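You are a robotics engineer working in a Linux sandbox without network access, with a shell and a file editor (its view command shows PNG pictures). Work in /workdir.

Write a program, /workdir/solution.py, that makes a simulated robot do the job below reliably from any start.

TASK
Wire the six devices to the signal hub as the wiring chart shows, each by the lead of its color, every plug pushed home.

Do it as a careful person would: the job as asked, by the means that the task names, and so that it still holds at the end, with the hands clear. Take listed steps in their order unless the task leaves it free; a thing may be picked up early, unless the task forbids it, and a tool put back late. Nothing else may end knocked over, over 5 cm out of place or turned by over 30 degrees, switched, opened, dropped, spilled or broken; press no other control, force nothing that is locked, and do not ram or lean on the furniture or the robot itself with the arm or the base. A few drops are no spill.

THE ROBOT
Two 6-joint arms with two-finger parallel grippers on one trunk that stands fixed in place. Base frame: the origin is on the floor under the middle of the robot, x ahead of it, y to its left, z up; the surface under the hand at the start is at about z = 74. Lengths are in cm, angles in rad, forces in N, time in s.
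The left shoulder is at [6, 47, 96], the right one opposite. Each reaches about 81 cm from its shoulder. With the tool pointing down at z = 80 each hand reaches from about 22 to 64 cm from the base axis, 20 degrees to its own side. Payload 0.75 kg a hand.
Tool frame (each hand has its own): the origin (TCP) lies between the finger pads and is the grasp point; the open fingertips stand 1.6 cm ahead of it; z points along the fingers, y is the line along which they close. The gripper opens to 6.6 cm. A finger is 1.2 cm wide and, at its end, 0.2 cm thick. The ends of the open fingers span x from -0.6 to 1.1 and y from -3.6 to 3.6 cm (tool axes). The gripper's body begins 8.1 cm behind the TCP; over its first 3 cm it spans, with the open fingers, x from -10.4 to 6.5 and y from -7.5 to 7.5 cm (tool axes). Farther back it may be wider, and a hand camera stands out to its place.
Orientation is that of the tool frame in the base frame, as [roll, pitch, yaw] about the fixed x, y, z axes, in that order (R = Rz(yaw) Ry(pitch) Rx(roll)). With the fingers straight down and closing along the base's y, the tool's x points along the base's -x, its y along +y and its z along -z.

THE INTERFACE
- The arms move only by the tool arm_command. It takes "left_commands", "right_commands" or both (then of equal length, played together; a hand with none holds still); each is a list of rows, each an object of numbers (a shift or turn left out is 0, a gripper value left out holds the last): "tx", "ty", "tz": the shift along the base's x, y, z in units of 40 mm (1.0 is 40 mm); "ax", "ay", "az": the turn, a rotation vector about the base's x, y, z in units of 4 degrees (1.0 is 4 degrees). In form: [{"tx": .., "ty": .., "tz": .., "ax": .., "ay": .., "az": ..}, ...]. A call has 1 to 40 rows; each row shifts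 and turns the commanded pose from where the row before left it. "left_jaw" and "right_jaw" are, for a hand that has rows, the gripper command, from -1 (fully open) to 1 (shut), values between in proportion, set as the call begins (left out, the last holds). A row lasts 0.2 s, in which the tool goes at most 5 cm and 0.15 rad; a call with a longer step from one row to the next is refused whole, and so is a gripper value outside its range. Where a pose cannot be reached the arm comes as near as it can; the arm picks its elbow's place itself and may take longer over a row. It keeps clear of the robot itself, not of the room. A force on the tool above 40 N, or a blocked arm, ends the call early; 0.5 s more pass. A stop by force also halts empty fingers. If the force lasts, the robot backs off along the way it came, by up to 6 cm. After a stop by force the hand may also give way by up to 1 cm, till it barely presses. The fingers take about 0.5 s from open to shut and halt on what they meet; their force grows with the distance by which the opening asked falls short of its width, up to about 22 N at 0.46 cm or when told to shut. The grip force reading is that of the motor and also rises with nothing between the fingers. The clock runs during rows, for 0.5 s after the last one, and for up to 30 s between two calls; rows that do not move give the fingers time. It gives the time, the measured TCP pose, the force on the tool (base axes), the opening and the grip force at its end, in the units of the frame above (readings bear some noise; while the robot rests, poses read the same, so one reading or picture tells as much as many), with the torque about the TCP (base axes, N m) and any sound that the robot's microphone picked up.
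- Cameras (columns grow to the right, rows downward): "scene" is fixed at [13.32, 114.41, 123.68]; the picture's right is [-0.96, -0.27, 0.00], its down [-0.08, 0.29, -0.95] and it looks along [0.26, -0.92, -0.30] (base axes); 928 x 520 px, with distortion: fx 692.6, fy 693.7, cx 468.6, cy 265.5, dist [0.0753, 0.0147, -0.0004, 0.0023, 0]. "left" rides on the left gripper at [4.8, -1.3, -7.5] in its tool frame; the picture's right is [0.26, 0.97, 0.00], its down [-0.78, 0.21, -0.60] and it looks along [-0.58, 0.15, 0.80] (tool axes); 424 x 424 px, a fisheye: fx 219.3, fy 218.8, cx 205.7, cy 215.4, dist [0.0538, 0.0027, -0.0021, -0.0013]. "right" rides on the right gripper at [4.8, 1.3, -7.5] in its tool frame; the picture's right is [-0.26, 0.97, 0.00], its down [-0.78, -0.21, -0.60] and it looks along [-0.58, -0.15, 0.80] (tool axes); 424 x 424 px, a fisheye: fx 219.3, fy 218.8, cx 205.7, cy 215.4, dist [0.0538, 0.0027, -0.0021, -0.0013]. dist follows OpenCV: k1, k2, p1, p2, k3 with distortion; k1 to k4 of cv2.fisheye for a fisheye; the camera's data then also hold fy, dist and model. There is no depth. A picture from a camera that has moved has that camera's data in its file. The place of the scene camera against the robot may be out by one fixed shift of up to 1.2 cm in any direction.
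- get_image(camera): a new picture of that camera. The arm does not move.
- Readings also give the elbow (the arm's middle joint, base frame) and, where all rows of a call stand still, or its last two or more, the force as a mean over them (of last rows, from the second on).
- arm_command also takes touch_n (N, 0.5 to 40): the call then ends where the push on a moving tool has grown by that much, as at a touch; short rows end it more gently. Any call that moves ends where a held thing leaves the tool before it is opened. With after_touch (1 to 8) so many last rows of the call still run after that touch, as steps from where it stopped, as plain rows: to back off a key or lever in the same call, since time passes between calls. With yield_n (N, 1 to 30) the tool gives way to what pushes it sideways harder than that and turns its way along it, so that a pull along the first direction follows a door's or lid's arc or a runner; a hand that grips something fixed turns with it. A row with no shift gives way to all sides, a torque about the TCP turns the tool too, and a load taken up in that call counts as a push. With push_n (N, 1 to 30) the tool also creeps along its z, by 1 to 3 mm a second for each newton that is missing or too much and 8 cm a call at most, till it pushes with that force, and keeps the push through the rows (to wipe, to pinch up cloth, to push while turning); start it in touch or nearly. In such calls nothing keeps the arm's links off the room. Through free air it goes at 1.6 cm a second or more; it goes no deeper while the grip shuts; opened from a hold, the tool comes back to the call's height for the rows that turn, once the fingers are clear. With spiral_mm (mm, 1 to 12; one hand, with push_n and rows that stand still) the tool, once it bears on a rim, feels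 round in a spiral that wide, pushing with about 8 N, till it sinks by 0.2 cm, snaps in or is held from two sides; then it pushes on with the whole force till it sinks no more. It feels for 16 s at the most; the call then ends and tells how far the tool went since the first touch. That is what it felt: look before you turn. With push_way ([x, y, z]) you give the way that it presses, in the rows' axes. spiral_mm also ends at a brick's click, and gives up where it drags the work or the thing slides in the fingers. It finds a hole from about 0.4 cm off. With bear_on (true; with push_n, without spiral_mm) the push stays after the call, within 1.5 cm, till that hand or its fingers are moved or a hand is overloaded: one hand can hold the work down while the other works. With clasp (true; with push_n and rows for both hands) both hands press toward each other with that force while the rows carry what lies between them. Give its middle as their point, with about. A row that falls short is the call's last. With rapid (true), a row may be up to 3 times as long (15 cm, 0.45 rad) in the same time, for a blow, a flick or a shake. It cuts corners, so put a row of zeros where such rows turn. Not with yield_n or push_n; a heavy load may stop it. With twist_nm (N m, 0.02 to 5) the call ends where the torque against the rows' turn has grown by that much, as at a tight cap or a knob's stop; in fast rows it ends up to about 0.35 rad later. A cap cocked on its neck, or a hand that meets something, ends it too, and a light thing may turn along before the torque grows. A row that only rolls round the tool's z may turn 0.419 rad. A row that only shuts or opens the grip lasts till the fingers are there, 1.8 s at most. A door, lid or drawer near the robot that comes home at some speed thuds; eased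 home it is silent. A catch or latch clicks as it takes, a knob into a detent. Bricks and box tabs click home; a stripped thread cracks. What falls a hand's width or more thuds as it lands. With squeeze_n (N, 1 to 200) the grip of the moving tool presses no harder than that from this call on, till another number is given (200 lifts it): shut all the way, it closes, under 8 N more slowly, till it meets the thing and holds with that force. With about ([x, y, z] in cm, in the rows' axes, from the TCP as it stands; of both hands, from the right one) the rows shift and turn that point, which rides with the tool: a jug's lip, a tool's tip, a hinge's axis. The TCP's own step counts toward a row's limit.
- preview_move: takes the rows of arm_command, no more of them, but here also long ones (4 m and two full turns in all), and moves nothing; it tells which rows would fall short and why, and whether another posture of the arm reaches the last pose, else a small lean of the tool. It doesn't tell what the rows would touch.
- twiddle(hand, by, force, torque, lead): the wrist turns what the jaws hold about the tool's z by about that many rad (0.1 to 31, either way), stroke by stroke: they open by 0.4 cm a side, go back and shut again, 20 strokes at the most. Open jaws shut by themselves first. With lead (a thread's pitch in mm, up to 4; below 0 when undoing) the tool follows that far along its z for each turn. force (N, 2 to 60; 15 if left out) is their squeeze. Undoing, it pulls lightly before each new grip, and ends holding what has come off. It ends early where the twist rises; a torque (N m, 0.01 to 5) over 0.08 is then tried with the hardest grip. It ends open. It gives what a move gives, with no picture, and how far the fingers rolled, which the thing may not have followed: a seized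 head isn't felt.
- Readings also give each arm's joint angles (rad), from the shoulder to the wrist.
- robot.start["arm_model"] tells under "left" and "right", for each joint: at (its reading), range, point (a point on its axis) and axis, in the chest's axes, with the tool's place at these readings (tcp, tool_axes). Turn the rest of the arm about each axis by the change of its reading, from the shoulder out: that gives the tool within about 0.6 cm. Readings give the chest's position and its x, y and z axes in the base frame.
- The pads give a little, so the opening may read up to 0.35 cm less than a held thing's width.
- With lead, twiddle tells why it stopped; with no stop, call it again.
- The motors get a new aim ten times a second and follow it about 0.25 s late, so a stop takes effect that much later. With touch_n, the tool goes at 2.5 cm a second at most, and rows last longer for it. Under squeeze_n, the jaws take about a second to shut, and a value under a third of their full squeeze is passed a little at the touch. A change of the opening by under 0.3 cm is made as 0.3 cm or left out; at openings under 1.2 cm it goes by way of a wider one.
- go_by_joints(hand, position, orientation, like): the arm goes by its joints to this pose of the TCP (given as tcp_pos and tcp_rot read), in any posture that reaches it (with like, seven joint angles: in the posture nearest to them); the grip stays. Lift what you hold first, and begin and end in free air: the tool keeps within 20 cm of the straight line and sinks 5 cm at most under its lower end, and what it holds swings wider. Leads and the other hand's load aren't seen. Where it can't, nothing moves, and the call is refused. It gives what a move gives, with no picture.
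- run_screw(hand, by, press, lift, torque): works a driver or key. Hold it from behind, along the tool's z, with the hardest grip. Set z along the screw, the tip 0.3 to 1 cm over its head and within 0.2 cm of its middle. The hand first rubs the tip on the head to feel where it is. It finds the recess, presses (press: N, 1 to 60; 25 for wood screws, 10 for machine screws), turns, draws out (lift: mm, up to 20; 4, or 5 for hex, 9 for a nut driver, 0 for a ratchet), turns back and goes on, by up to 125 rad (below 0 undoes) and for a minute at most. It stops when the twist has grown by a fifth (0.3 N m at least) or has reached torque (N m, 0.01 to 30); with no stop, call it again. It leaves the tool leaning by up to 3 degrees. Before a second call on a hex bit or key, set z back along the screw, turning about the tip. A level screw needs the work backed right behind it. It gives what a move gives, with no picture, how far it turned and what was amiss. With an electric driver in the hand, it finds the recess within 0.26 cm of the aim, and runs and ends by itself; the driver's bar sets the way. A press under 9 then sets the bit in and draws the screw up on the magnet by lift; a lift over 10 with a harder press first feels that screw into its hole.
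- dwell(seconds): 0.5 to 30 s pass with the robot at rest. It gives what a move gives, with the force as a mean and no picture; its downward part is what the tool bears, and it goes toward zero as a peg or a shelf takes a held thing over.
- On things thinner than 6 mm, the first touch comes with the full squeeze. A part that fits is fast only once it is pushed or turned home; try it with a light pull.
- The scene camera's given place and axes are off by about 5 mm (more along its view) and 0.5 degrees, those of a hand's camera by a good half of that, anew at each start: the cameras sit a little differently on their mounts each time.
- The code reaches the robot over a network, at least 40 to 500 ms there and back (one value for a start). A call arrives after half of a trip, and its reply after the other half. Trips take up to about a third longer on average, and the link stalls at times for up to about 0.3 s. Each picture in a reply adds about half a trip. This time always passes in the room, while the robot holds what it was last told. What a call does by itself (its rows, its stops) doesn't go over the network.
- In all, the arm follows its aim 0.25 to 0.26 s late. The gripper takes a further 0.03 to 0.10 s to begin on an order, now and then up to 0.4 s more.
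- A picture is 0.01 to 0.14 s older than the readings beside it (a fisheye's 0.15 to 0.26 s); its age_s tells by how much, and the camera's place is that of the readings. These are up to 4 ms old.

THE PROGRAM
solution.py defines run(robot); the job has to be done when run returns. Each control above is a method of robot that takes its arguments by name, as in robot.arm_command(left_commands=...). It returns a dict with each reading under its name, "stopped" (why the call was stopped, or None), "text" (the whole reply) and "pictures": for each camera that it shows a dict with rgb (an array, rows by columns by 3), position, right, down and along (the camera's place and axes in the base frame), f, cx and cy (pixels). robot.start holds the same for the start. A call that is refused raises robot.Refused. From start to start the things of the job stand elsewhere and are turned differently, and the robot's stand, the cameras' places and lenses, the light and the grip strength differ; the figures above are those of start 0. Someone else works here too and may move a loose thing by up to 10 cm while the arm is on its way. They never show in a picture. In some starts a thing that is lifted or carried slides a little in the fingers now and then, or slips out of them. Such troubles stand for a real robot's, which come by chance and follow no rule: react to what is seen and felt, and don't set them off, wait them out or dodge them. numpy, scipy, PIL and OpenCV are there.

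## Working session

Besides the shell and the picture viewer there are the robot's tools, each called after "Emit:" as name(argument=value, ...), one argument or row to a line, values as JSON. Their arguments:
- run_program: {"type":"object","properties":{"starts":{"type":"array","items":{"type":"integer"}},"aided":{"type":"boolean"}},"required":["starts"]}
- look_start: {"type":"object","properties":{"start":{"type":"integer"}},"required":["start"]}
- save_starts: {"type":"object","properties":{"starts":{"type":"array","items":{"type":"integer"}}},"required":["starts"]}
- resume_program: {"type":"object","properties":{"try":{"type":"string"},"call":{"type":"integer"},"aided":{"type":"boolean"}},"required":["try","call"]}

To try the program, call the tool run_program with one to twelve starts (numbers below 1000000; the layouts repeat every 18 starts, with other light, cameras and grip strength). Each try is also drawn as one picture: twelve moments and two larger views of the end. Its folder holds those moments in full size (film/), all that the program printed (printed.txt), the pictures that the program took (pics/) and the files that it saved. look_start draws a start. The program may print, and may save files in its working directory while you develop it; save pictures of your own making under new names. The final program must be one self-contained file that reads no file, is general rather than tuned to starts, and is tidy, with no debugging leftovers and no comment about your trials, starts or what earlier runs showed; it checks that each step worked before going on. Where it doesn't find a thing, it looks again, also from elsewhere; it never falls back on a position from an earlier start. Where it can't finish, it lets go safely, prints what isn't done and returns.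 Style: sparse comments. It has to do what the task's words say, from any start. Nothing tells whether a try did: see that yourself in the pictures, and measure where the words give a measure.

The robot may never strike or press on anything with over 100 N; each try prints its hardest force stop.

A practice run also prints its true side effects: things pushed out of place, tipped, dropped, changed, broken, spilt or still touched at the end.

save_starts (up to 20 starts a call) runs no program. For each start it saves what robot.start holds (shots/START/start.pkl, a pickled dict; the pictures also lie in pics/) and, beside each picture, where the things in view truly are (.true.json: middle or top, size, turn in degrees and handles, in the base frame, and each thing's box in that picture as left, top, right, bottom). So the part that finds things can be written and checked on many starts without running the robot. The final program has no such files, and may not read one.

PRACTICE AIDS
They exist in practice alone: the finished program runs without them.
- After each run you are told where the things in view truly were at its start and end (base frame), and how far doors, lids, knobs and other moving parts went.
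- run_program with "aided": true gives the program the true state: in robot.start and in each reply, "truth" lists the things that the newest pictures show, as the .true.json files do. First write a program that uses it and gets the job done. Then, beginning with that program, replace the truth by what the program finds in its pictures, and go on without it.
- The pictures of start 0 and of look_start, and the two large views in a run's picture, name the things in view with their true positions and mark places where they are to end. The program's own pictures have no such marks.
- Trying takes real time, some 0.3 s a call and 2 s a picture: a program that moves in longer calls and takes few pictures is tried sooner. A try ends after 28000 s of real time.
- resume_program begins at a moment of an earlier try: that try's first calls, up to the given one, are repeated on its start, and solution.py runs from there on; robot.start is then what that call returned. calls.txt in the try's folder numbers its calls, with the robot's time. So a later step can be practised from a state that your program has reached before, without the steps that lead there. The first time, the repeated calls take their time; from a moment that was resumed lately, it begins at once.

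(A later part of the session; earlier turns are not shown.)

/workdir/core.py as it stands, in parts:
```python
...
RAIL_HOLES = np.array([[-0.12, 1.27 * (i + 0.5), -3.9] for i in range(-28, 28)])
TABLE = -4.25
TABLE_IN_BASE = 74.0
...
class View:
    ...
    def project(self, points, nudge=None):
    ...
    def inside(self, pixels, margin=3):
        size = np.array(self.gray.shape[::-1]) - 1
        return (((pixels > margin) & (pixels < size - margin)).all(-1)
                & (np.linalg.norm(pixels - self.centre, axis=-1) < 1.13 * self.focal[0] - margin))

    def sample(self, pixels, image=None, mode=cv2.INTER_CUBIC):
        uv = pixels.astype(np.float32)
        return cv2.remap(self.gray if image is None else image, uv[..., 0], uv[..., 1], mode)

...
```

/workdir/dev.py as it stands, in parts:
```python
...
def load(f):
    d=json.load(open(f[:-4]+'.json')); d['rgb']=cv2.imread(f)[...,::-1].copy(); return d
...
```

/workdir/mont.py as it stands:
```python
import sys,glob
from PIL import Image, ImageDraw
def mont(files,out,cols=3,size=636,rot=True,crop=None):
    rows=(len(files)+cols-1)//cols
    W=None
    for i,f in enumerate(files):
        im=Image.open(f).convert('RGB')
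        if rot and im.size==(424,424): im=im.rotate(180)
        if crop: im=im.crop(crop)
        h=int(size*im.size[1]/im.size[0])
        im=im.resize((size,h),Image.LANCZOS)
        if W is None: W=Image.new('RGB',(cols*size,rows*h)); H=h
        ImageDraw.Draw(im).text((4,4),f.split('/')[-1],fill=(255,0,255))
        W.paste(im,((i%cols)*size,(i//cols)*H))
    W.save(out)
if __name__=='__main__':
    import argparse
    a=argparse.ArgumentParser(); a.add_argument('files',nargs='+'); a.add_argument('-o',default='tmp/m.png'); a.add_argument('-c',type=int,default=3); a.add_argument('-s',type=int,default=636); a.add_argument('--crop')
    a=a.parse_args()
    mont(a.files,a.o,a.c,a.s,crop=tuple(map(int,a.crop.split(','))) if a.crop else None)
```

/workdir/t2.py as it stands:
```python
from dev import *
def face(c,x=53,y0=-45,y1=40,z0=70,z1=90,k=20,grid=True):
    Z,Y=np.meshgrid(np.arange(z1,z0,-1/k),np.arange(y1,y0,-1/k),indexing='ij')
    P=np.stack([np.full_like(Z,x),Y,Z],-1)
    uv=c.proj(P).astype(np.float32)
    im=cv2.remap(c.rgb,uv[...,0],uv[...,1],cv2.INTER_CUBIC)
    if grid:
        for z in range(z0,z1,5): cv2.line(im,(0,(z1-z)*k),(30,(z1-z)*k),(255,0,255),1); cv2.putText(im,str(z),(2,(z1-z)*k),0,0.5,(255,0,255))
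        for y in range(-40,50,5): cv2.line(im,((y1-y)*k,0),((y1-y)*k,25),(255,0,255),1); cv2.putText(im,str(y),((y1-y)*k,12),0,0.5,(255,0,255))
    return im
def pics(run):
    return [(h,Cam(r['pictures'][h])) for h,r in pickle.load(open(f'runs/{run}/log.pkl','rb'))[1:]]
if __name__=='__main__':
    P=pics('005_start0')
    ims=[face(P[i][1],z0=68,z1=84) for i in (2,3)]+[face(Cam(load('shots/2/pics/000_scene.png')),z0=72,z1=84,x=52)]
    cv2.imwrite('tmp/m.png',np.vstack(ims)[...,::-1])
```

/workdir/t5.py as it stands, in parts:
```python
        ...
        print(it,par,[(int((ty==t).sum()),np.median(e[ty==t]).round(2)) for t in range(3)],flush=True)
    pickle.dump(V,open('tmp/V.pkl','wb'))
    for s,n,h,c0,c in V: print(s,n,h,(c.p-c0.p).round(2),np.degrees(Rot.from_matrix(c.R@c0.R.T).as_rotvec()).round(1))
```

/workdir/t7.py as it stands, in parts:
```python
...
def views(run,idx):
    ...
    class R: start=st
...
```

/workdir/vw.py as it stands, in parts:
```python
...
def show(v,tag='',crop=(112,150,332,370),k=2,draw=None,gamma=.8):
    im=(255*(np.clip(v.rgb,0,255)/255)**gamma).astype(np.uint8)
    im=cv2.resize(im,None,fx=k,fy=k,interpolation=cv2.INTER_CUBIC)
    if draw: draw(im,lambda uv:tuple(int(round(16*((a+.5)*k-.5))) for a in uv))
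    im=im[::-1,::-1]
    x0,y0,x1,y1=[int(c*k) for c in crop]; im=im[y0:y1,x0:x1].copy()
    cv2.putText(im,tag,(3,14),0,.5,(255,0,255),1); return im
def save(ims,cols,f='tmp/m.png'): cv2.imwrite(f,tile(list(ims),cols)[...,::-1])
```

```bash
cd /workdir && cat plugs.py && cat solution.py && cat vw.py t7.py t8.py t9.py
```

```text
from core import *

# Plug frame: origin in the middle of the body, x toward the pin.
BODY = np.array([1.5, 0.75, 0.75])
ROUNDING = 0.2
SLEEVE = [1.2, 0.5, 0.32]
PIN = 1.0
COLOURS = {'red': (1, -0.5, -0.5), 'yellow': (0.5, 0.5, -1), 'green': (-0.5, 1, -0.5), 'blue': (-0.5, -0.5, 1),
           'white': (1 / 3, 1 / 3, 1 / 3), 'black': (-1 / 3, -1 / 3, -1 / 3)}


def crosses_box(eye, points, half):
    way = points - eye
    with np.errstate(divide='ignore', invalid='ignore'):
        a, b = (-half - eye) / way, (half - eye) / way
    return np.minimum(a, b).max(1) < np.maximum(a, b).min(1)


def plug_outline(eye, step=0.22):
    """Points on a plug's outline as seen from eye, with their outward normals, all in the plug frame."""
    core = BODY - ROUNDING
    points, normals = [], []
    for a in range(3):
        b, c = (a + 1) % 3, (a + 2) % 3
        for sb, sc in itertools.product((-1, 1), repeat=2):
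            if (sb * eye[b] > core[b]) == (sc * eye[c] > core[c]):
                continue
            corner = np.zeros(3)
            corner[b], corner[c] = sb * core[b], sc * core[c]
            normal = np.cross(np.eye(3)[a], corner - eye)
            normal *= np.sign(normal @ corner) / np.linalg.norm(normal)
            for t in np.linspace(-0.92, 0.92, int(2 * core[a] / step) + 1) * core[a]:
                points.append(corner + ROUNDING * normal + t * np.eye(3)[a])
                normals.append(normal)
    points, normals = np.array(points), np.array(normals)
    length, wide, narrow = SLEEVE
    t = np.linspace(0, 3.0, 16)
    spine = np.c_[-BODY[0] - t, 0 * t, 0 * t] - eye
    way = (points - eye) / np.linalg.norm(points - eye, axis=1, keepdims=True)
    gap = np.linalg.norm(np.cross(way[:, None], spine[None]), axis=2) - np.interp(t, [0, length], [wide, narrow])
    clear = gap.min(1) > 0.08
    points, normals = list(points[clear]), list(normals[clear])
    slope = (wide - narrow) / length
    across = np.hypot(eye[1], eye[2])
    opening = (wide + slope * (eye[0] + BODY[0])) / across
    if abs(opening) < 0.95:
        for side in (-1, 1):
            angle = np.arctan2(eye[2], eye[1]) + side * np.arccos(opening)
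            out = np.array([0, np.cos(angle), np.sin(angle)])
            for t in np.linspace(0.1, length - 0.1, 6):
                point = np.array([-BODY[0] - t, 0, 0]) + (wide - slope * t) * out
                if not crosses_box(eye, point[None], BODY)[0]:
                    points.append(point)
                    normals.append((out - [slope, 0, 0]) / np.hypot(1, slope))
    return np.array(points), np.array(normals)


def find_edges(view, image, points, normals, reach):
    """For each outline point the nearby step down of image across it: pixel, direction, height."""
    pixels = view.project(points)
    way = view.project(points + 0.02 * normals) - pixels
    way /= np.linalg.norm(way, axis=1, keepdims=True)
    along = np.stack([-way[:, 1], way[:, 0]], 1)
    steps = np.arange(-reach - 1.5, reach + 1.6, 0.5)
    lines = pixels[:, None] + steps[None, :, None] * way[:, None]
    profile = np.mean([view.sample(lines + s * along[:, None], image) for s in (-1, 0, 1)], 0)
    drop = profile[:, :-4] - profile[:, 4:]
    steps = steps[2:-2]
    peak = (drop[:, 1:-1] >= drop[:, :-2]) & (drop[:, 1:-1] >= drop[:, 2:])
    best = np.argmax(peak * drop[:, 1:-1] * np.exp(-0.5 * (steps[1:-1] / reach) ** 2), 1) + 1
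    rows = np.arange(len(points))
    a, b, c = drop[rows, best - 1], drop[rows, best], drop[rows, best + 1]
    offset = steps[best] + 0.5 * np.clip((a - c) / (2 * (a - 2 * b + c) - 1e-6), -1, 1)
    return pixels + offset[:, None] * way, way, b * peak[rows, best - 1] * view.inside(pixels)


def fit_plug(view, colour, centre, axes, prior, reaches=(4, 2.5, 1.5, 1.5), hidden=None):
    """Fits the outline; prior gives the spreads of shift and turn along the plug's own axes."""
    image = view.rgb @ np.float32(COLOURS[colour])
    x = np.zeros(6)

    def posed(v):
        return centre + axes @ v[:3], axes @ rotvec(v[3:])

    for reach in reaches:
        p, r = posed(x)
        points, normals = plug_outline(r.T @ (view.eye - p))
        edges, way, height = find_edges(view, image, p + points @ r.T, normals @ r.T, reach)
        seen = np.ones(len(points), bool) if hidden is None else ~hidden(p + points @ r.T)
        weight = np.clip((height - 4) / 10, 0, 1) * seen

        def misses(v):
            p, r = posed(v)
            return ((view.project(p + points @ r.T) - edges) * way).sum(1)

        x, cov = solve(lambda v: weight * misses(v) / (0.2 * reach), prior, x, rounds=4, scale=1.5)
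    good = (np.abs(misses(x)) < 0.7) & (weight > 0.3)
    return dict(centre=posed(x)[0], axes=posed(x)[1], cov=cov, share=good.sum() / max(seen.sum(), 1), count=good.sum(),
                edges=edges, good=good, points=points, miss=misses(x), way=way)
import sys,pickle; sys.path.insert(0,'/workdir')
from core import *
np.set_printoptions(precision=2,suppress=True,linewidth=200)
def run(robot):
    F=open('log.txt','w'); L=[]
    def P(*a): print(*a,file=F,flush=True)
    C=Cell(robot); A=C.arms['left']; T=30*DEG
    def go(p,R,**k):
        r=A.move(np.array(p,float),R,**k); q,S=A.pose()
        P('  go',np.array(p),'miss',q-p,log_rot(S@R.T)/DEG,'F',A.force,'open',A.opening,r['stopped'],r['time']); return r
    def fix(tag,s=.3,t=.04):
        v=A.look(); f=panel_fix(v,s,t); ok=len(f['sockets'])>0 and f['holes']>5
        if ok: A.adopt(v)
        P(tag,f['sockets'],f['holes'],'err',A.error[:3],A.error[3:]/DEG,'sd',np.sqrt(np.diag(f['cov']))*[1,1,1,57,57,57],'tcp',v.tcp); L.append((tag,v,A.q.copy(),A.error.copy())); pickle.dump(L,open('log.pkl','wb')); return v
    go([-12,12,10],hand_frame(0,35*DEG))
    v=A.look(); f=first_fix(v); C.origin[:2]=(A.read_tcp-v.tcp)[:2]; A.adopt(v); P(C.origin,A.error,f['sockets'],f['holes'])
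    plug=[t for t in robot.start['truth'] if t['name']=='red plug']; plug=min(plug,key=lambda t:t['centre'][1])
    yaw=(plug['yaw']+90)*DEG; c=np.array(plug['centre'])-C.origin; c[2]=TABLE+.75
    R=hand_frame(yaw,T); g=c-R@[0.1,0,0.85]+[0,0,.15]
    go(g+[0,0,5],R,jaw=-0.1); fix('above')
    go(g+[0,0,2],R); fix('above2')
    go(g,R,speed=1); go(g,R); fix('at')
    r=A.command([{}]*3,jaw=1); P(r['text']); fix('shut')
    go(g+[0,0,5],R); fix('lifted')
    R=hand_frame(0,T); off=R@[0.1,0,0.85]+[2.6,0,0]; s=np.array([0,SOCKET_Y[4],0])
    for d in (5,3.5,2.5,1.8,1.1,.5):
        go(s-off-[d,0,0],R); fix(f'd{d}')
    robot.get_image(camera='scene')
import sys,pickle,numpy as np,cv2
from core import *
def tile(ims,cols):
    while len(ims)%cols: ims.append(np.zeros_like(ims[0]))
    return np.vstack([np.hstack(ims[i:i+cols]) for i in range(0,len(ims),cols)])
def show(v,tag='',crop=(112,150,332,370),k=2,draw=None,gamma=.8):
    im=(255*(np.clip(v.rgb,0,255)/255)**gamma).astype(np.uint8)
    im=cv2.resize(im,None,fx=k,fy=k,interpolation=cv2.INTER_CUBIC)
    if draw: draw(im,lambda uv:tuple(int(round(16*((a+.5)*k-.5))) for a in uv))
    im=im[::-1,::-1]
    x0,y0,x1,y1=[int(c*k) for c in crop]; im=im[y0:y1,x0:x1].copy()
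    cv2.putText(im,tag,(3,14),0,.5,(255,0,255),1); return im
def save(ims,cols,f='tmp/m.png'): cv2.imwrite(f,tile(list(ims),cols)[...,::-1])
from vw import *
from t2 import pics
import json
def views(run,idx):
    out=[]; log=pickle.load(open(f'runs/{run}/log.pkl','rb')); st=pickle.load(open(f"shots/{run.split('start')[1]}/start.pkl",'rb'))
    class R: start=st
    C=Cell(R); 
    for h in ('left','right'):
        A=C.arms[h]; seq=[r for hh,r in log[1:] if hh==h]
        for n in (1,0,2,3,4,5):
            class RR:
                start=st
                @staticmethod
                def get_image(camera): return seq[n]
            C.robot=RR; v=A.look()
            f=first_fix(v) if n==1 else panel_fix(v,.5,.04)
            if n in(1,2,3,4): A.adopt(v)
            if n in idx and f and f['holes']>6 and f['sockets']: out.append((h,n,v,f))
    return out
if __name__=='__main__':
    V=views('005_start0',(3,4,5))+views('005_start9',(3,4,5))
    print([(h,n,f['sockets'],f['holes']) for h,n,v,f in V])
    d={(i>=6,h,n):v for i,(h,n,v,f) in enumerate(V)}
    g=lambda h,n:[v for hh,nn,v,f in V if (hh,nn)==(h,n)][0]
    save([show(g('left',5),'',(80,300,220,410),6),show(g('right',4),'',(280,250,420,360),6),show(g('right',5),'',(280,270,420,380),6),show(g('right',5),'',(110,280,250,390),6)],2)
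from t7 import *
import plugs
from plugs import *
import glob
def truth(s):
    T={}
    for f in glob.glob(f'shots/{s}/pics/*.true.json'):
        for t in json.load(open(f))['things']:
            if 'plug' in t['name']: T[tuple(t['centre'])]=t
    return list(T.values())
def drawfit(v,F):
    def d(im,tr):
        for f in F:
            for p,e,g in zip(v.project(f['centre']+f['points']@f['axes'].T),f['edges'],f['good']):
                cv2.circle(im,tr(p),12,(0,255,255) if g else (255,0,255),-1,shift=4)
    return d
if __name__=='__main__':
    OB=[]
    for s in (0,2,4,5,9,15):
        V=views(f'005_start{s}',(1,2,3,4,5)); T=truth(s)
        # panel origin by coarse search on colour
        best=(-1e9,None)
        for ox in np.arange(50.5,55,.25):
            for oy in np.arange(-8,0,.25):
                sc=0
                for h,n,v,f in V:
                    if n>2: continue
                    for t in T:
                        c=t['name'].split()[0]
                        if c in('white','black'): continue
                        P=np.array([t['centre'][0]-ox,t['centre'][1]-oy,-3.5])+np.array([[a,b,0] for a in (-1.2,0,1.2) for b in (-.6,0,.6)])@level_frame((t['yaw']+90)*DEG).T
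                        uv=v.project(P)
                        if v.inside(uv).all(): sc+=(v.rgb[uv[:,1].astype(int),uv[:,0].astype(int)]@COLOURS[c]).sum()
                if sc>best[0]: best=(sc,(ox,oy))
        ox,oy=best[1]; print(s,ox,oy)
        for h,n,v,f in V:
            for k,t in enumerate(T):
                c=np.array([t['centre'][0]-ox,t['centre'][1]-oy,-3.5]); 
                if not v.inside(v.project(c),35) or np.linalg.norm(c-v.eye)>22: continue
                F=fit_plug(v,t['name'].split()[0],c,level_frame((t['yaw']+90)*DEG),[.5,.5,.1,.002,.002,.1],(6,4,2.5,1.5,1.5))
                if F['share']>.6: OB.append((s,k,t,v,F,n))
    pickle.dump(OB,open('tmp/OB.pkl','wb')); print(len(OB),np.mean([o[4]['share'] for o in OB]))
from t8 import *
OB=pickle.load(open('tmp/OB.pkl','rb'))
def ev(par,show=False):
    plugs.BODY[:]=[par[0],.75,.75]; plugs.ROUNDING=par[1]; plugs.SLEEVE[:]=[1.2,par[2],par[3]]
    E=[];Z=[]
    for s,k,t,v,F,n in OB:
        if n<3: continue
        G=fit_plug(v,t['name'].split()[0],F['centre'],F['axes'],[.5,.5,.5,.002,.002,.1],(1.5,1.5)); E.append(np.minimum(G['miss']**2,.5).mean()); Z.append((G['centre'][2],t['name'],np.linalg.norm(G['centre']-v.eye)))
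    if show:
        for c in COLOURS: z=[a for a,b,d in Z if b.startswith(c)]; print(c,len(z),np.median(z).round(3) if z else '',np.std(z).round(3) if z else '')
    return np.sqrt(np.mean(E))
par=[1.5,.2,.5,.32]
for it in range(2):
    for i,d in enumerate((.03,.04,.03,.03)):
        e=[ev(par[:i]+[par[i]+s*d]+par[i+1:]) for s in (-1,0,1)]
        par[i]+=d*float(np.clip((e[0]-e[2])/(2*(e[0]-2*e[1]+e[2])),-2,2)) if e[0]+e[2]>2*e[1] else d*(1 if e[2]<e[0] else -1)
        print(i,np.round(e,4),np.round(par,3))
ev(par,True)
```

View /workdir/start0/pics/000_scene.png

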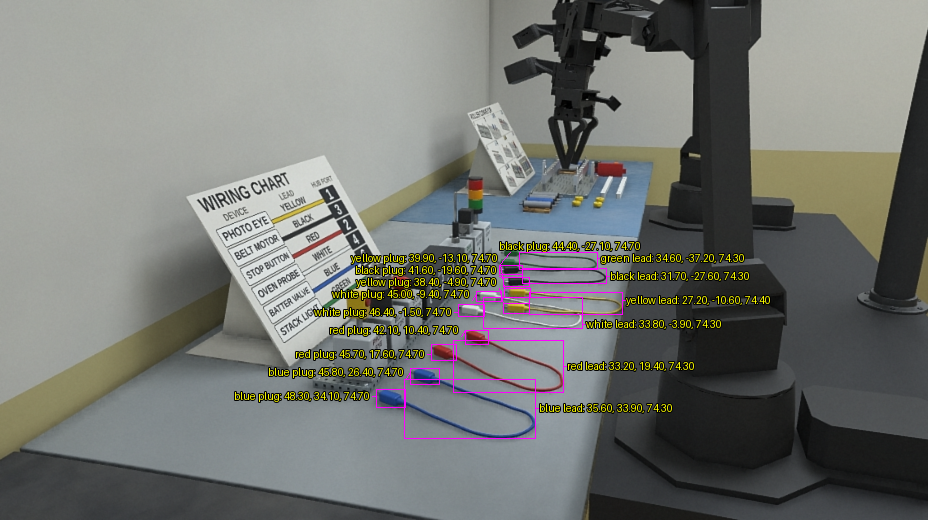

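```bash
cd /workdir && sed -i 's/^TABLE = -4.25/TABLE = -4.71/' core.py && sed -i 's/^BODY = .*/BODY = np.array([1.6, 0.75, 0.75])/; s/^ROUNDING = .*/ROUNDING = 0.24/; s/^SLEEVE = .*/SLEEVE = [1.2, 0.5, 0.27]/' plugs.py && cat runs/006_start2/log.txt && cat > t10.py <<'E'
from vw import *
L=pickle.load(open('runs/006_start2/log.pkl','rb'))
print([l[0] for l in L])
save([show(l[1],l[0],(112,130,312,330),2.5) for l in L if l[0] in('above','at','shut','d5','d1.8','d0.5')],3)
E
rm -f tmp/m.png; python t10.py
```

```text
  go [-12  12  10] miss [-0.42  0.28 -0.36] [ 0.5   0.5  -0.38] F [ 2.8 -0.9  3.8] open 6.59 None 2.2
[52.39 -4.4  78.25] [ 0.    0.    0.29 -0.01  0.02  0.  ] [0, 2, 4, 5, 6, 7] 36
  go [-11.52   6.18   2.44] miss [-0.1   0.21  0.01] [-0.19 -0.01 -0.13] F [-5.9  9.2  2.7] open 3.59 None 4.7
above [3, 4, 5] 20 err [-0.08  0.07  0.37] [-0.82  0.85 -0.04] sd [0.06 0.03 0.1  0.06 0.53 0.11] tcp [-11.62   6.43   2.51]
  go [-11.52   6.18  -0.56] miss [-0.04  0.2   0.03] [ 0.16 -0.29  0.06] F [-4.9  8.3  2.9] open 3.59 None 6.4
above2 [3, 4, 5] 7 err [-0.1  -0.04  0.42] [-0.71  1.39  0.15] sd [0.06 0.14 0.12 0.16 0.62 0.67] tcp [-11.47   6.26  -0.49]
  go [-11.52   6.18  -2.56] miss [-0.07 -0.23  0.44] [-0.54 -0.2   0.2 ] F [-7.9 12.6 11.4] open 3.67 None 8.3
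  go [-11.52   6.18  -2.56] miss [-0.05 -0.26  0.43] [-0.46 -0.28  0.15] F [-11.   12.8  13.9] open 3.67 None 9.4
at [3, 4, 5] 7 err [-0.15  0.01  0.38] [-0.8   1.17 -0.08] sd [0.05 0.14 0.14 0.13 0.72 0.69] tcp [-11.52   5.96  -2.16]
time: 11.3
left_tcp_pos: [41.04, 1.48, 75.71]
left_tcp_rot: [3.131, 0.553, 2.903]
left_force: [-6.2, 6.3, 11.0]
left_mean force: [-6.88, 7.28, 12.16]
left_wrist_torque: [0.18, 0.08, 0.16]
left_opening: 1.4
left_gripper_force: 33.0
left_joint angles: [1.051, 0.846, 0.0, 1.4, -0.719, 0.63, 1.349]
left_elbow: [19.1, 24.09, 111.4]
right_tcp_pos: [30.93, -17.24, 110.8]
right_tcp_rot: [-3.128, -0.012, -3.14]
right_force: [-1.7, -1.3, -1.2]
right_mean force: [-0.89, -1.61, -0.73]
right_wrist_torque: [0.04, -0.03, 0.01]
right_opening: 6.59
right_gripper_force: 0.1
right_joint angles: [0.873, 0.129, 0.0, 1.246, 0.0, 1.785, 0.871]
right_elbow: [12.3, -39.51, 125.03]
left joints allow a turn about the tool's z of: [4.363, -1.745]
chest position: [-0.04, -0.01, 95.99]
chest axes: [[1.0, 0.0, 0.0002], [0.0, 1.0, -0.0001], [-0.0002, 0.0001, 1.0]]
shut [4, 5, 1, 9] 11 err [-0.12 -0.04  0.46] [-0.71  1.55  0.19] sd [0.01 0.02 0.07 0.03 0.36 0.04] tcp [-11.39   5.82  -2.1 ]
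  go [-11.52   6.18   2.44] miss [-0.09  0.59 -1.31] [1.14 1.03 0.49] F [ 4.2 -9.4 -5.1] open 1.4 None 13.0
lifted [4, 1, 9] 19 err [-0.   -0.04  0.45] [-0.74  1.55  0.12] sd [0.02 0.02 0.06 0.03 0.33 0.04] tcp [-11.39   6.79   1.14]
  go [-7.94  5.1   0.79] miss [-0.04  0.05  0.07] [ 0.02 -0.36  0.2 ] F [-7.  11.9  2.6] open 1.4 None 14.7
d5 [4, 8, 0] 25 err [-0.05 -0.1   0.36] [-0.69  1.55  0.13] sd [0.02 0.01 0.04 0.02 0.27 0.04] tcp [-7.95  5.09  0.77]
  go [-6.44  5.1   0.79] miss [-0.05  0.01  0.01] [-0.18  0.15 -0.17] F [-8.3 12.2  2. ] open 1.4 None 16.3
d3.5 [4, 1, 0] 28 err [-0.07 -0.11  0.29] [-0.71  1.19  0.09] sd [0.02 0.01 0.03 0.03 0.25 0.04] tcp [-6.46  5.13  0.72]
  go [-5.44  5.1   0.79] miss [-0.14 -0.03 -0.16] [ 0.   -0.21  0.03] F [-9.2 11.6  3.3] open 1.4 None 17.8
d2.5 [4] 0 err [-0.07 -0.11  0.29] [-0.71  1.19  0.09] sd [0.29 0.18 0.19 2.28 1.86 1.85] tcp [-5.51  5.04  0.6 ]
  go [-4.74  5.1   0.79] miss [-0.04  0.04  0.01] [-0.09  0.31  0.19] F [-9.1 13.2  3.2] open 1.4 None 19.2
d1.8 [4] 0 err [-0.07 -0.11  0.29] [-0.71  1.19  0.09] sd [0.28 0.16 0.18 2.27 1.95 1.95] tcp [-4.71  5.18  0.74]
  go [-4.04  5.1   0.79] miss [-0.25 -0.24  0.02] [-0.29 -0.09  0.14] F [-9.6 12.7  2.3] open 1.4 None 20.7
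d1.1 [4] 0 err [-0.07 -0.11  0.29] [-0.71  1.19  0.09] sd [0.28 0.15 0.18 2.27 2.   2.  ] tcp [-4.23  4.85  0.79]
  go [-3.44  5.1   0.79] miss [ 0.06  0.23 -0.08] [ 0.05 -0.21  0.05] F [-10.1  12.2   2.4] open 1.4 None 22.2
d0.5 [4, 7, 1] 28 err [-0.08 -0.13  0.24] [-0.64  1.27  0.1 ] sd [0.01 0.01 0.01 0.03 0.18 0.03] tcp [-3.31  5.31  0.64]
['above', 'above2', 'at', 'shut', 'lifted', 'd5', 'd3.5', 'd2.5', 'd1.8', 'd1.1', 'd0.5']
```

View /workdir/tmp/m.png

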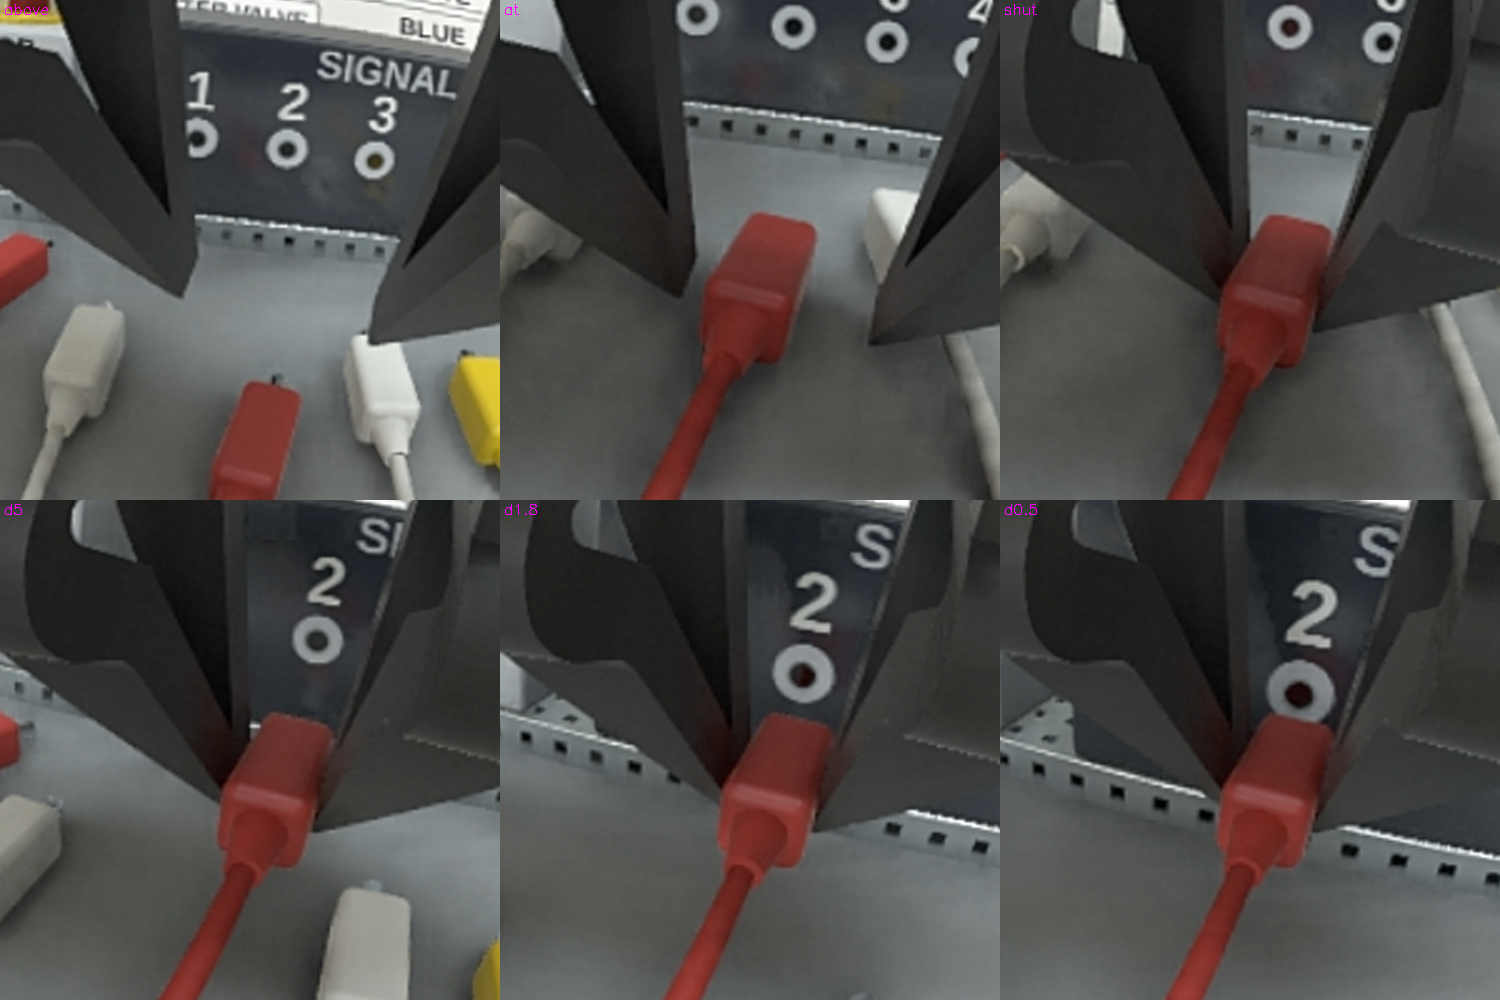

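```bash
cd /workdir && cat > t11.py <<'E'
from t7 import *
import os
if not os.path.exists('tmp/V.pkl'):
    V={s:views(f'005_start{s}',(0,1,2,3,4,5)) for s in (0,2,4,5,9,15)}
    pickle.dump(V,open('tmp/V.pkl','wb'))
V=pickle.load(open('tmp/V.pkl','rb'))
if __name__=='__main__':
    ims=[]
    for s in V:
        for h,n,v,f in V[s]:
            if n in (0,) :
                x,y=np.meshgrid(np.arange(2,-32,-.125),v.eye[1]+np.arange(24,-24,-.125),indexing='ij')
                P=np.stack([x,y,np.full_like(x,TABLE+1)],-1); uv=v.project(P)
                im=v.sample(uv,v.rgb)*v.inside(uv)[...,None]
                im=np.clip(im,0,255).astype(np.uint8); cv2.putText(im,f'{s}{h} {v.tcp.round(0)}',(3,14),0,.5,(255,0,255),1); ims.append(im)
    save(ims,4)
E
rm -f tmp/m.png; python t11.py
```

```text
Traceback (most recent call last):
  File "/workdir/t11.py", line 10, in <module>
    for h,n,v,f in V[s]:
                   ~^^^
TypeError: list indices must be integers or slices, not list
```

View /workdir/tmp/m.png

```text
The path /workdir/tmp/m.png does not exist. Please provide a valid path.
```

```bash
cd /workdir && rm -f tmp/V.pkl tmp/m.png; python t11.py
```

```text
Traceback (most recent call last):
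  File "/workdir/t11.py", line 16, in <module>
    save(ims,4)
    ~~~~^^^^^^^
  File "/workdir/vw.py", line 13, in save
    def save(ims,cols,f='tmp/m.png'): cv2.imwrite(f,tile(list(ims),cols)[...,::-1])
                                                    ~~~~^^^^^^^^^^^^^^^^
  File "/workdir/vw.py", line 5, in tile
    return np.vstack([np.hstack(ims[i:i+cols]) for i in range(0,len(ims),cols)])
           ~~~~~~~~~^^^^^^^^^^^^^^^^^^^^^^^^^^^^^^^^^^^^^^^^^^^^^^^^^^^^^^^^^^^^
ValueError: need at least one array to concatenate
```

View /workdir/tmp/m.png

```text
The path /workdir/tmp/m.png does not exist. Please provide a valid path.
```

```bash
cd /workdir && python -c "
from t11 import *
for s in V: print(s,[(h[0],n,tuple(v.tcp.round(0).astype(int).tolist())) for h,n,v,f in V[s]])
" ; sed -i 's/if n in (0,) :/if n in (2,) :/' t11.py; python t11.py
```

```text
0 [('l', 1, (-12, 15, 10)), ('l', 3, (-7, 30, 1)), ('l', 4, (-7, 22, 2)), ('l', 5, (-7, 12, 2)), ('r', 1, (-12, -13, 10)), ('r', 4, (-7, -20, 2)), ('r', 5, (-7, -10, 1))]
2 [('l', 1, (-12, 17, 11)), ('l', 3, (-7, 32, 2)), ('l', 4, (-7, 24, 2)), ('l', 5, (-7, 14, 2)), ('r', 1, (-11, -13, 10)), ('r', 3, (-6, -28, 2)), ('r', 4, (-6, -20, 2)), ('r', 5, (-6, -10, 2))]
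4 [('l', 1, (-13, 15, 10)), ('l', 4, (-8, 22, 2)), ('l', 5, (-8, 12, 2)), ('r', 1, (-13, -10, 10)), ('r', 3, (-8, -26, 2)), ('r', 4, (-7, -17, 2)), ('r', 5, (-7, -7, 2))]
5 [('l', 1, (-12, 17, 10)), ('l', 3, (-7, 34, 1)), ('l', 4, (-6, 25, 1)), ('r', 2, (-13, -26, 10)), ('r', 3, (-8, -26, 2)), ('r', 4, (-7, -17, 2)), ('r', 5, (-7, -7, 2))]
9 [('l', 1, (-13, 15, 11)), ('l', 3, (-8, 31, 2)), ('l', 4, (-7, 22, 2)), ('l', 5, (-7, 13, 2)), ('r', 1, (-11, -12, 10)), ('r', 3, (-6, -28, 2)), ('r', 4, (-6, -19, 2)), ('r', 5, (-6, -9, 2))]
15 [('l', 1, (-13, 15, 11)), ('l', 3, (-8, 31, 2)), ('l', 4, (-7, 23, 2)), ('l', 5, (-7, 12, 2)), ('r', 1, (-13, -10, 10)), ('r', 3, (-8, -26, 1)), ('r', 4, (-8, -18, 1)), ('r', 5, (-8, -8, 1))]
```

View /workdir/tmp/m.png

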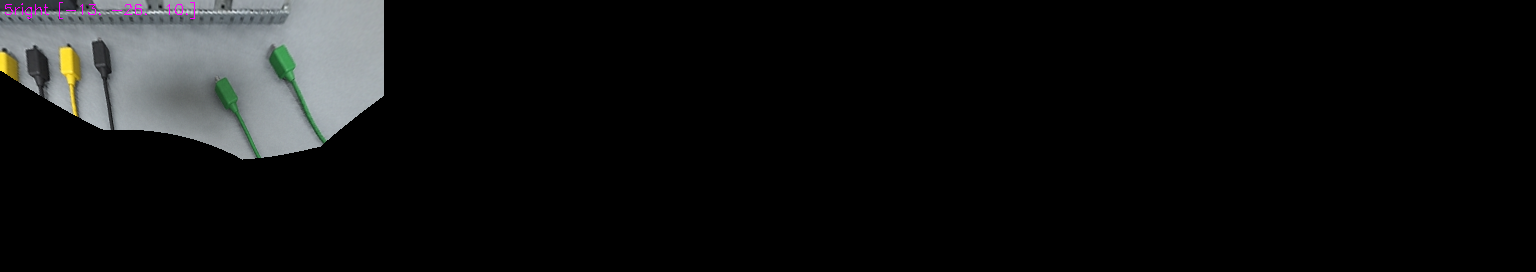

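```bash
cd /workdir && cat > t12.py <<'E'
from t11 import *
from t8 import truth
from plugs import *
# colour statistics of plugs against the local table
OB=pickle.load(open('tmp/OB.pkl','rb'))
import collections
D=collections.defaultdict(list)
for s,k,t,v,F,n in OB:
    c=F['centre']; R=F['axes']
    top=c+np.array([[a,b,.75] for a in (-1,0,1) for b in (-.3,0,.3)])@R.T
    back=c+np.array([[-1.6,b,a] for a in (-.3,0,.3) for b in (-.5,.5)])@R.T
    ring=c+np.array([[a,b,-.75] for a in (-3,-1,1) for b in (-3,-2.5,2.5,3)])@R.T
    f=lambda P:np.median(v.sample(v.project(P)[None],v.rgb)[0],0)
    D[t['name']].append(np.r_[f(top),f(back),f(ring),s])
np.set_printoptions(precision=2,suppress=True,linewidth=200)
for k,a in D.items():
    a=np.array(a); l=np.log(a[:,:9]+8)
    for nm,d in (('top',l[:,:3]-l[:,6:]),('back',l[:,3:6]-l[:,6:])):
        m=d.mean(1); ch=d-m[:,None]
        print(k,nm,len(a),'lum',np.percentile(m,[0,10,50,90,100]),'chroma',np.median(ch,0),ch.std(0))
a=np.vstack(list(D.values()))
for s in set(a[:,9]): print(s,np.percentile(a[a[:,9]==s,6:9],[10,50,90],axis=0).round().ravel())
E
python t12.py; python mont.py -c 6 -s 250 shots/*/pics/*left.png >/dev/null 2>&1; ls shots/3/pics
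```

```text
red plug top 19 lum [-0.61 -0.55 -0.47 -0.38 -0.29] chroma [ 0.74 -0.32 -0.43] [0.06 0.02 0.03]
red plug back 19 lum [-1.04 -0.91 -0.78 -0.61 -0.57] chroma [ 0.77 -0.33 -0.44] [0.05 0.02 0.03]
blue plug top 13 lum [-0.54 -0.49 -0.33 -0.19 -0.13] chroma [-0.41 -0.04  0.46] [0.05 0.01 0.06]
blue plug back 13 lum [-0.96 -0.85 -0.5  -0.41 -0.31] chroma [-0.48 -0.03  0.51] [0.05 0.02 0.05]
white plug top 12 lum [0.39 0.4  0.46 0.66 0.71] chroma [ 0.02  0.   -0.03] [0.04 0.03 0.07]
white plug back 12 lum [0.13 0.14 0.25 0.31 0.39] chroma [ 0.03  0.   -0.03] [0.04 0.03 0.07]
yellow plug top 13 lum [-0.32 -0.24 -0.16 -0.02  0.27] chroma [ 0.61  0.41 -1.02] [0.05 0.06 0.1 ]
yellow plug back 13 lum [-0.44 -0.43 -0.35 -0.22 -0.03] chroma [ 0.64  0.43 -1.07] [0.04 0.04 0.07]
black plug top 22 lum [-1.01 -0.94 -0.86 -0.75 -0.63] chroma [ 0.02 -0.01 -0.01] [0.03 0.01 0.03]
black plug back 22 lum [-1.44 -1.29 -1.17 -1.03 -0.83] chroma [ 0.01 -0.01 -0.  ] [0.03 0.01 0.03]
0.0 [ 97.  99. 102. 115. 116. 124. 144. 151. 154.]
2.0 [ 83.  91.  91.  95. 101. 102. 138. 146. 147.]
4.0 [132. 128. 126. 143. 141. 140. 168. 159. 155.]
5.0 [ 77.  79.  78. 109. 117. 120. 138. 143. 146.]
9.0 [100.  99.  89. 110. 116. 107. 140. 136. 134.]
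15.0 [110. 110. 104. 124. 124. 121. 157. 160. 158.]
000_left.json
000_left.png
000_left.true.json
000_right.json
000_right.png
000_right.true.json
000_scene.json
000_scene.png
000_scene.true.json
```

View /workdir/tmp/m.png

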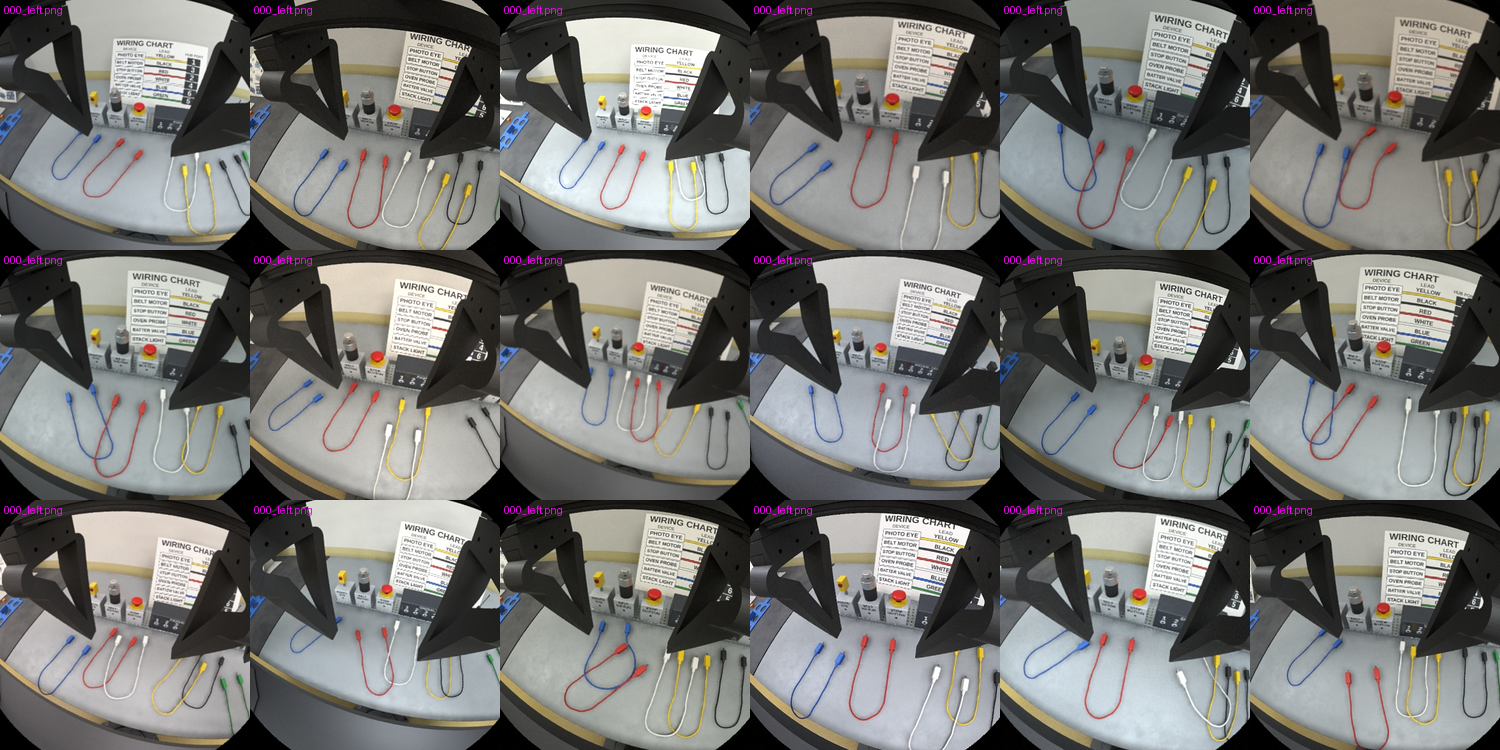

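```bash
cd /workdir && cat > t13.py <<'E'
from t11 import *
L=pickle.load(open('runs/006_start2/log.pkl','rb'))
vs=[V[2][0][2],L[0][1],L[4][1]]
FING=np.array(eval(sys.argv[1])) if len(sys.argv)>1 else None
ims=[]
for v in vs:
    def d(im,tr):
        if FING is not None:
          for s in (-1,1):
            P=FING*[1,s,1]+[0,s*v.opening/2,0]
            uv=v.project(v.tcp+P@v.axes.T)
            h=cv2.convexHull(np.array([tr(p) for p in uv],np.int32))
            cv2.polylines(im,[h],True,(0,255,255),1,cv2.LINE_AA,4)
            for p in uv: cv2.circle(im,tr(p),30,(255,0,255),-1,shift=4)
    im=show(v,str(v.opening),(0,0,424,300),1.8,d,.55); ims.append(im)
save(ims,2)
E
rm tmp/m.png; python t13.py "[[-0.6,0,1.6],[0.6,0,1.6],[0.6,0.3,1.6],[-0.6,0,-4],[0.9,0,-4],[0.9,2.2,-2],[-0.9,0,-8],[0.9,3,-8]]"
```

```text
(no output)
```

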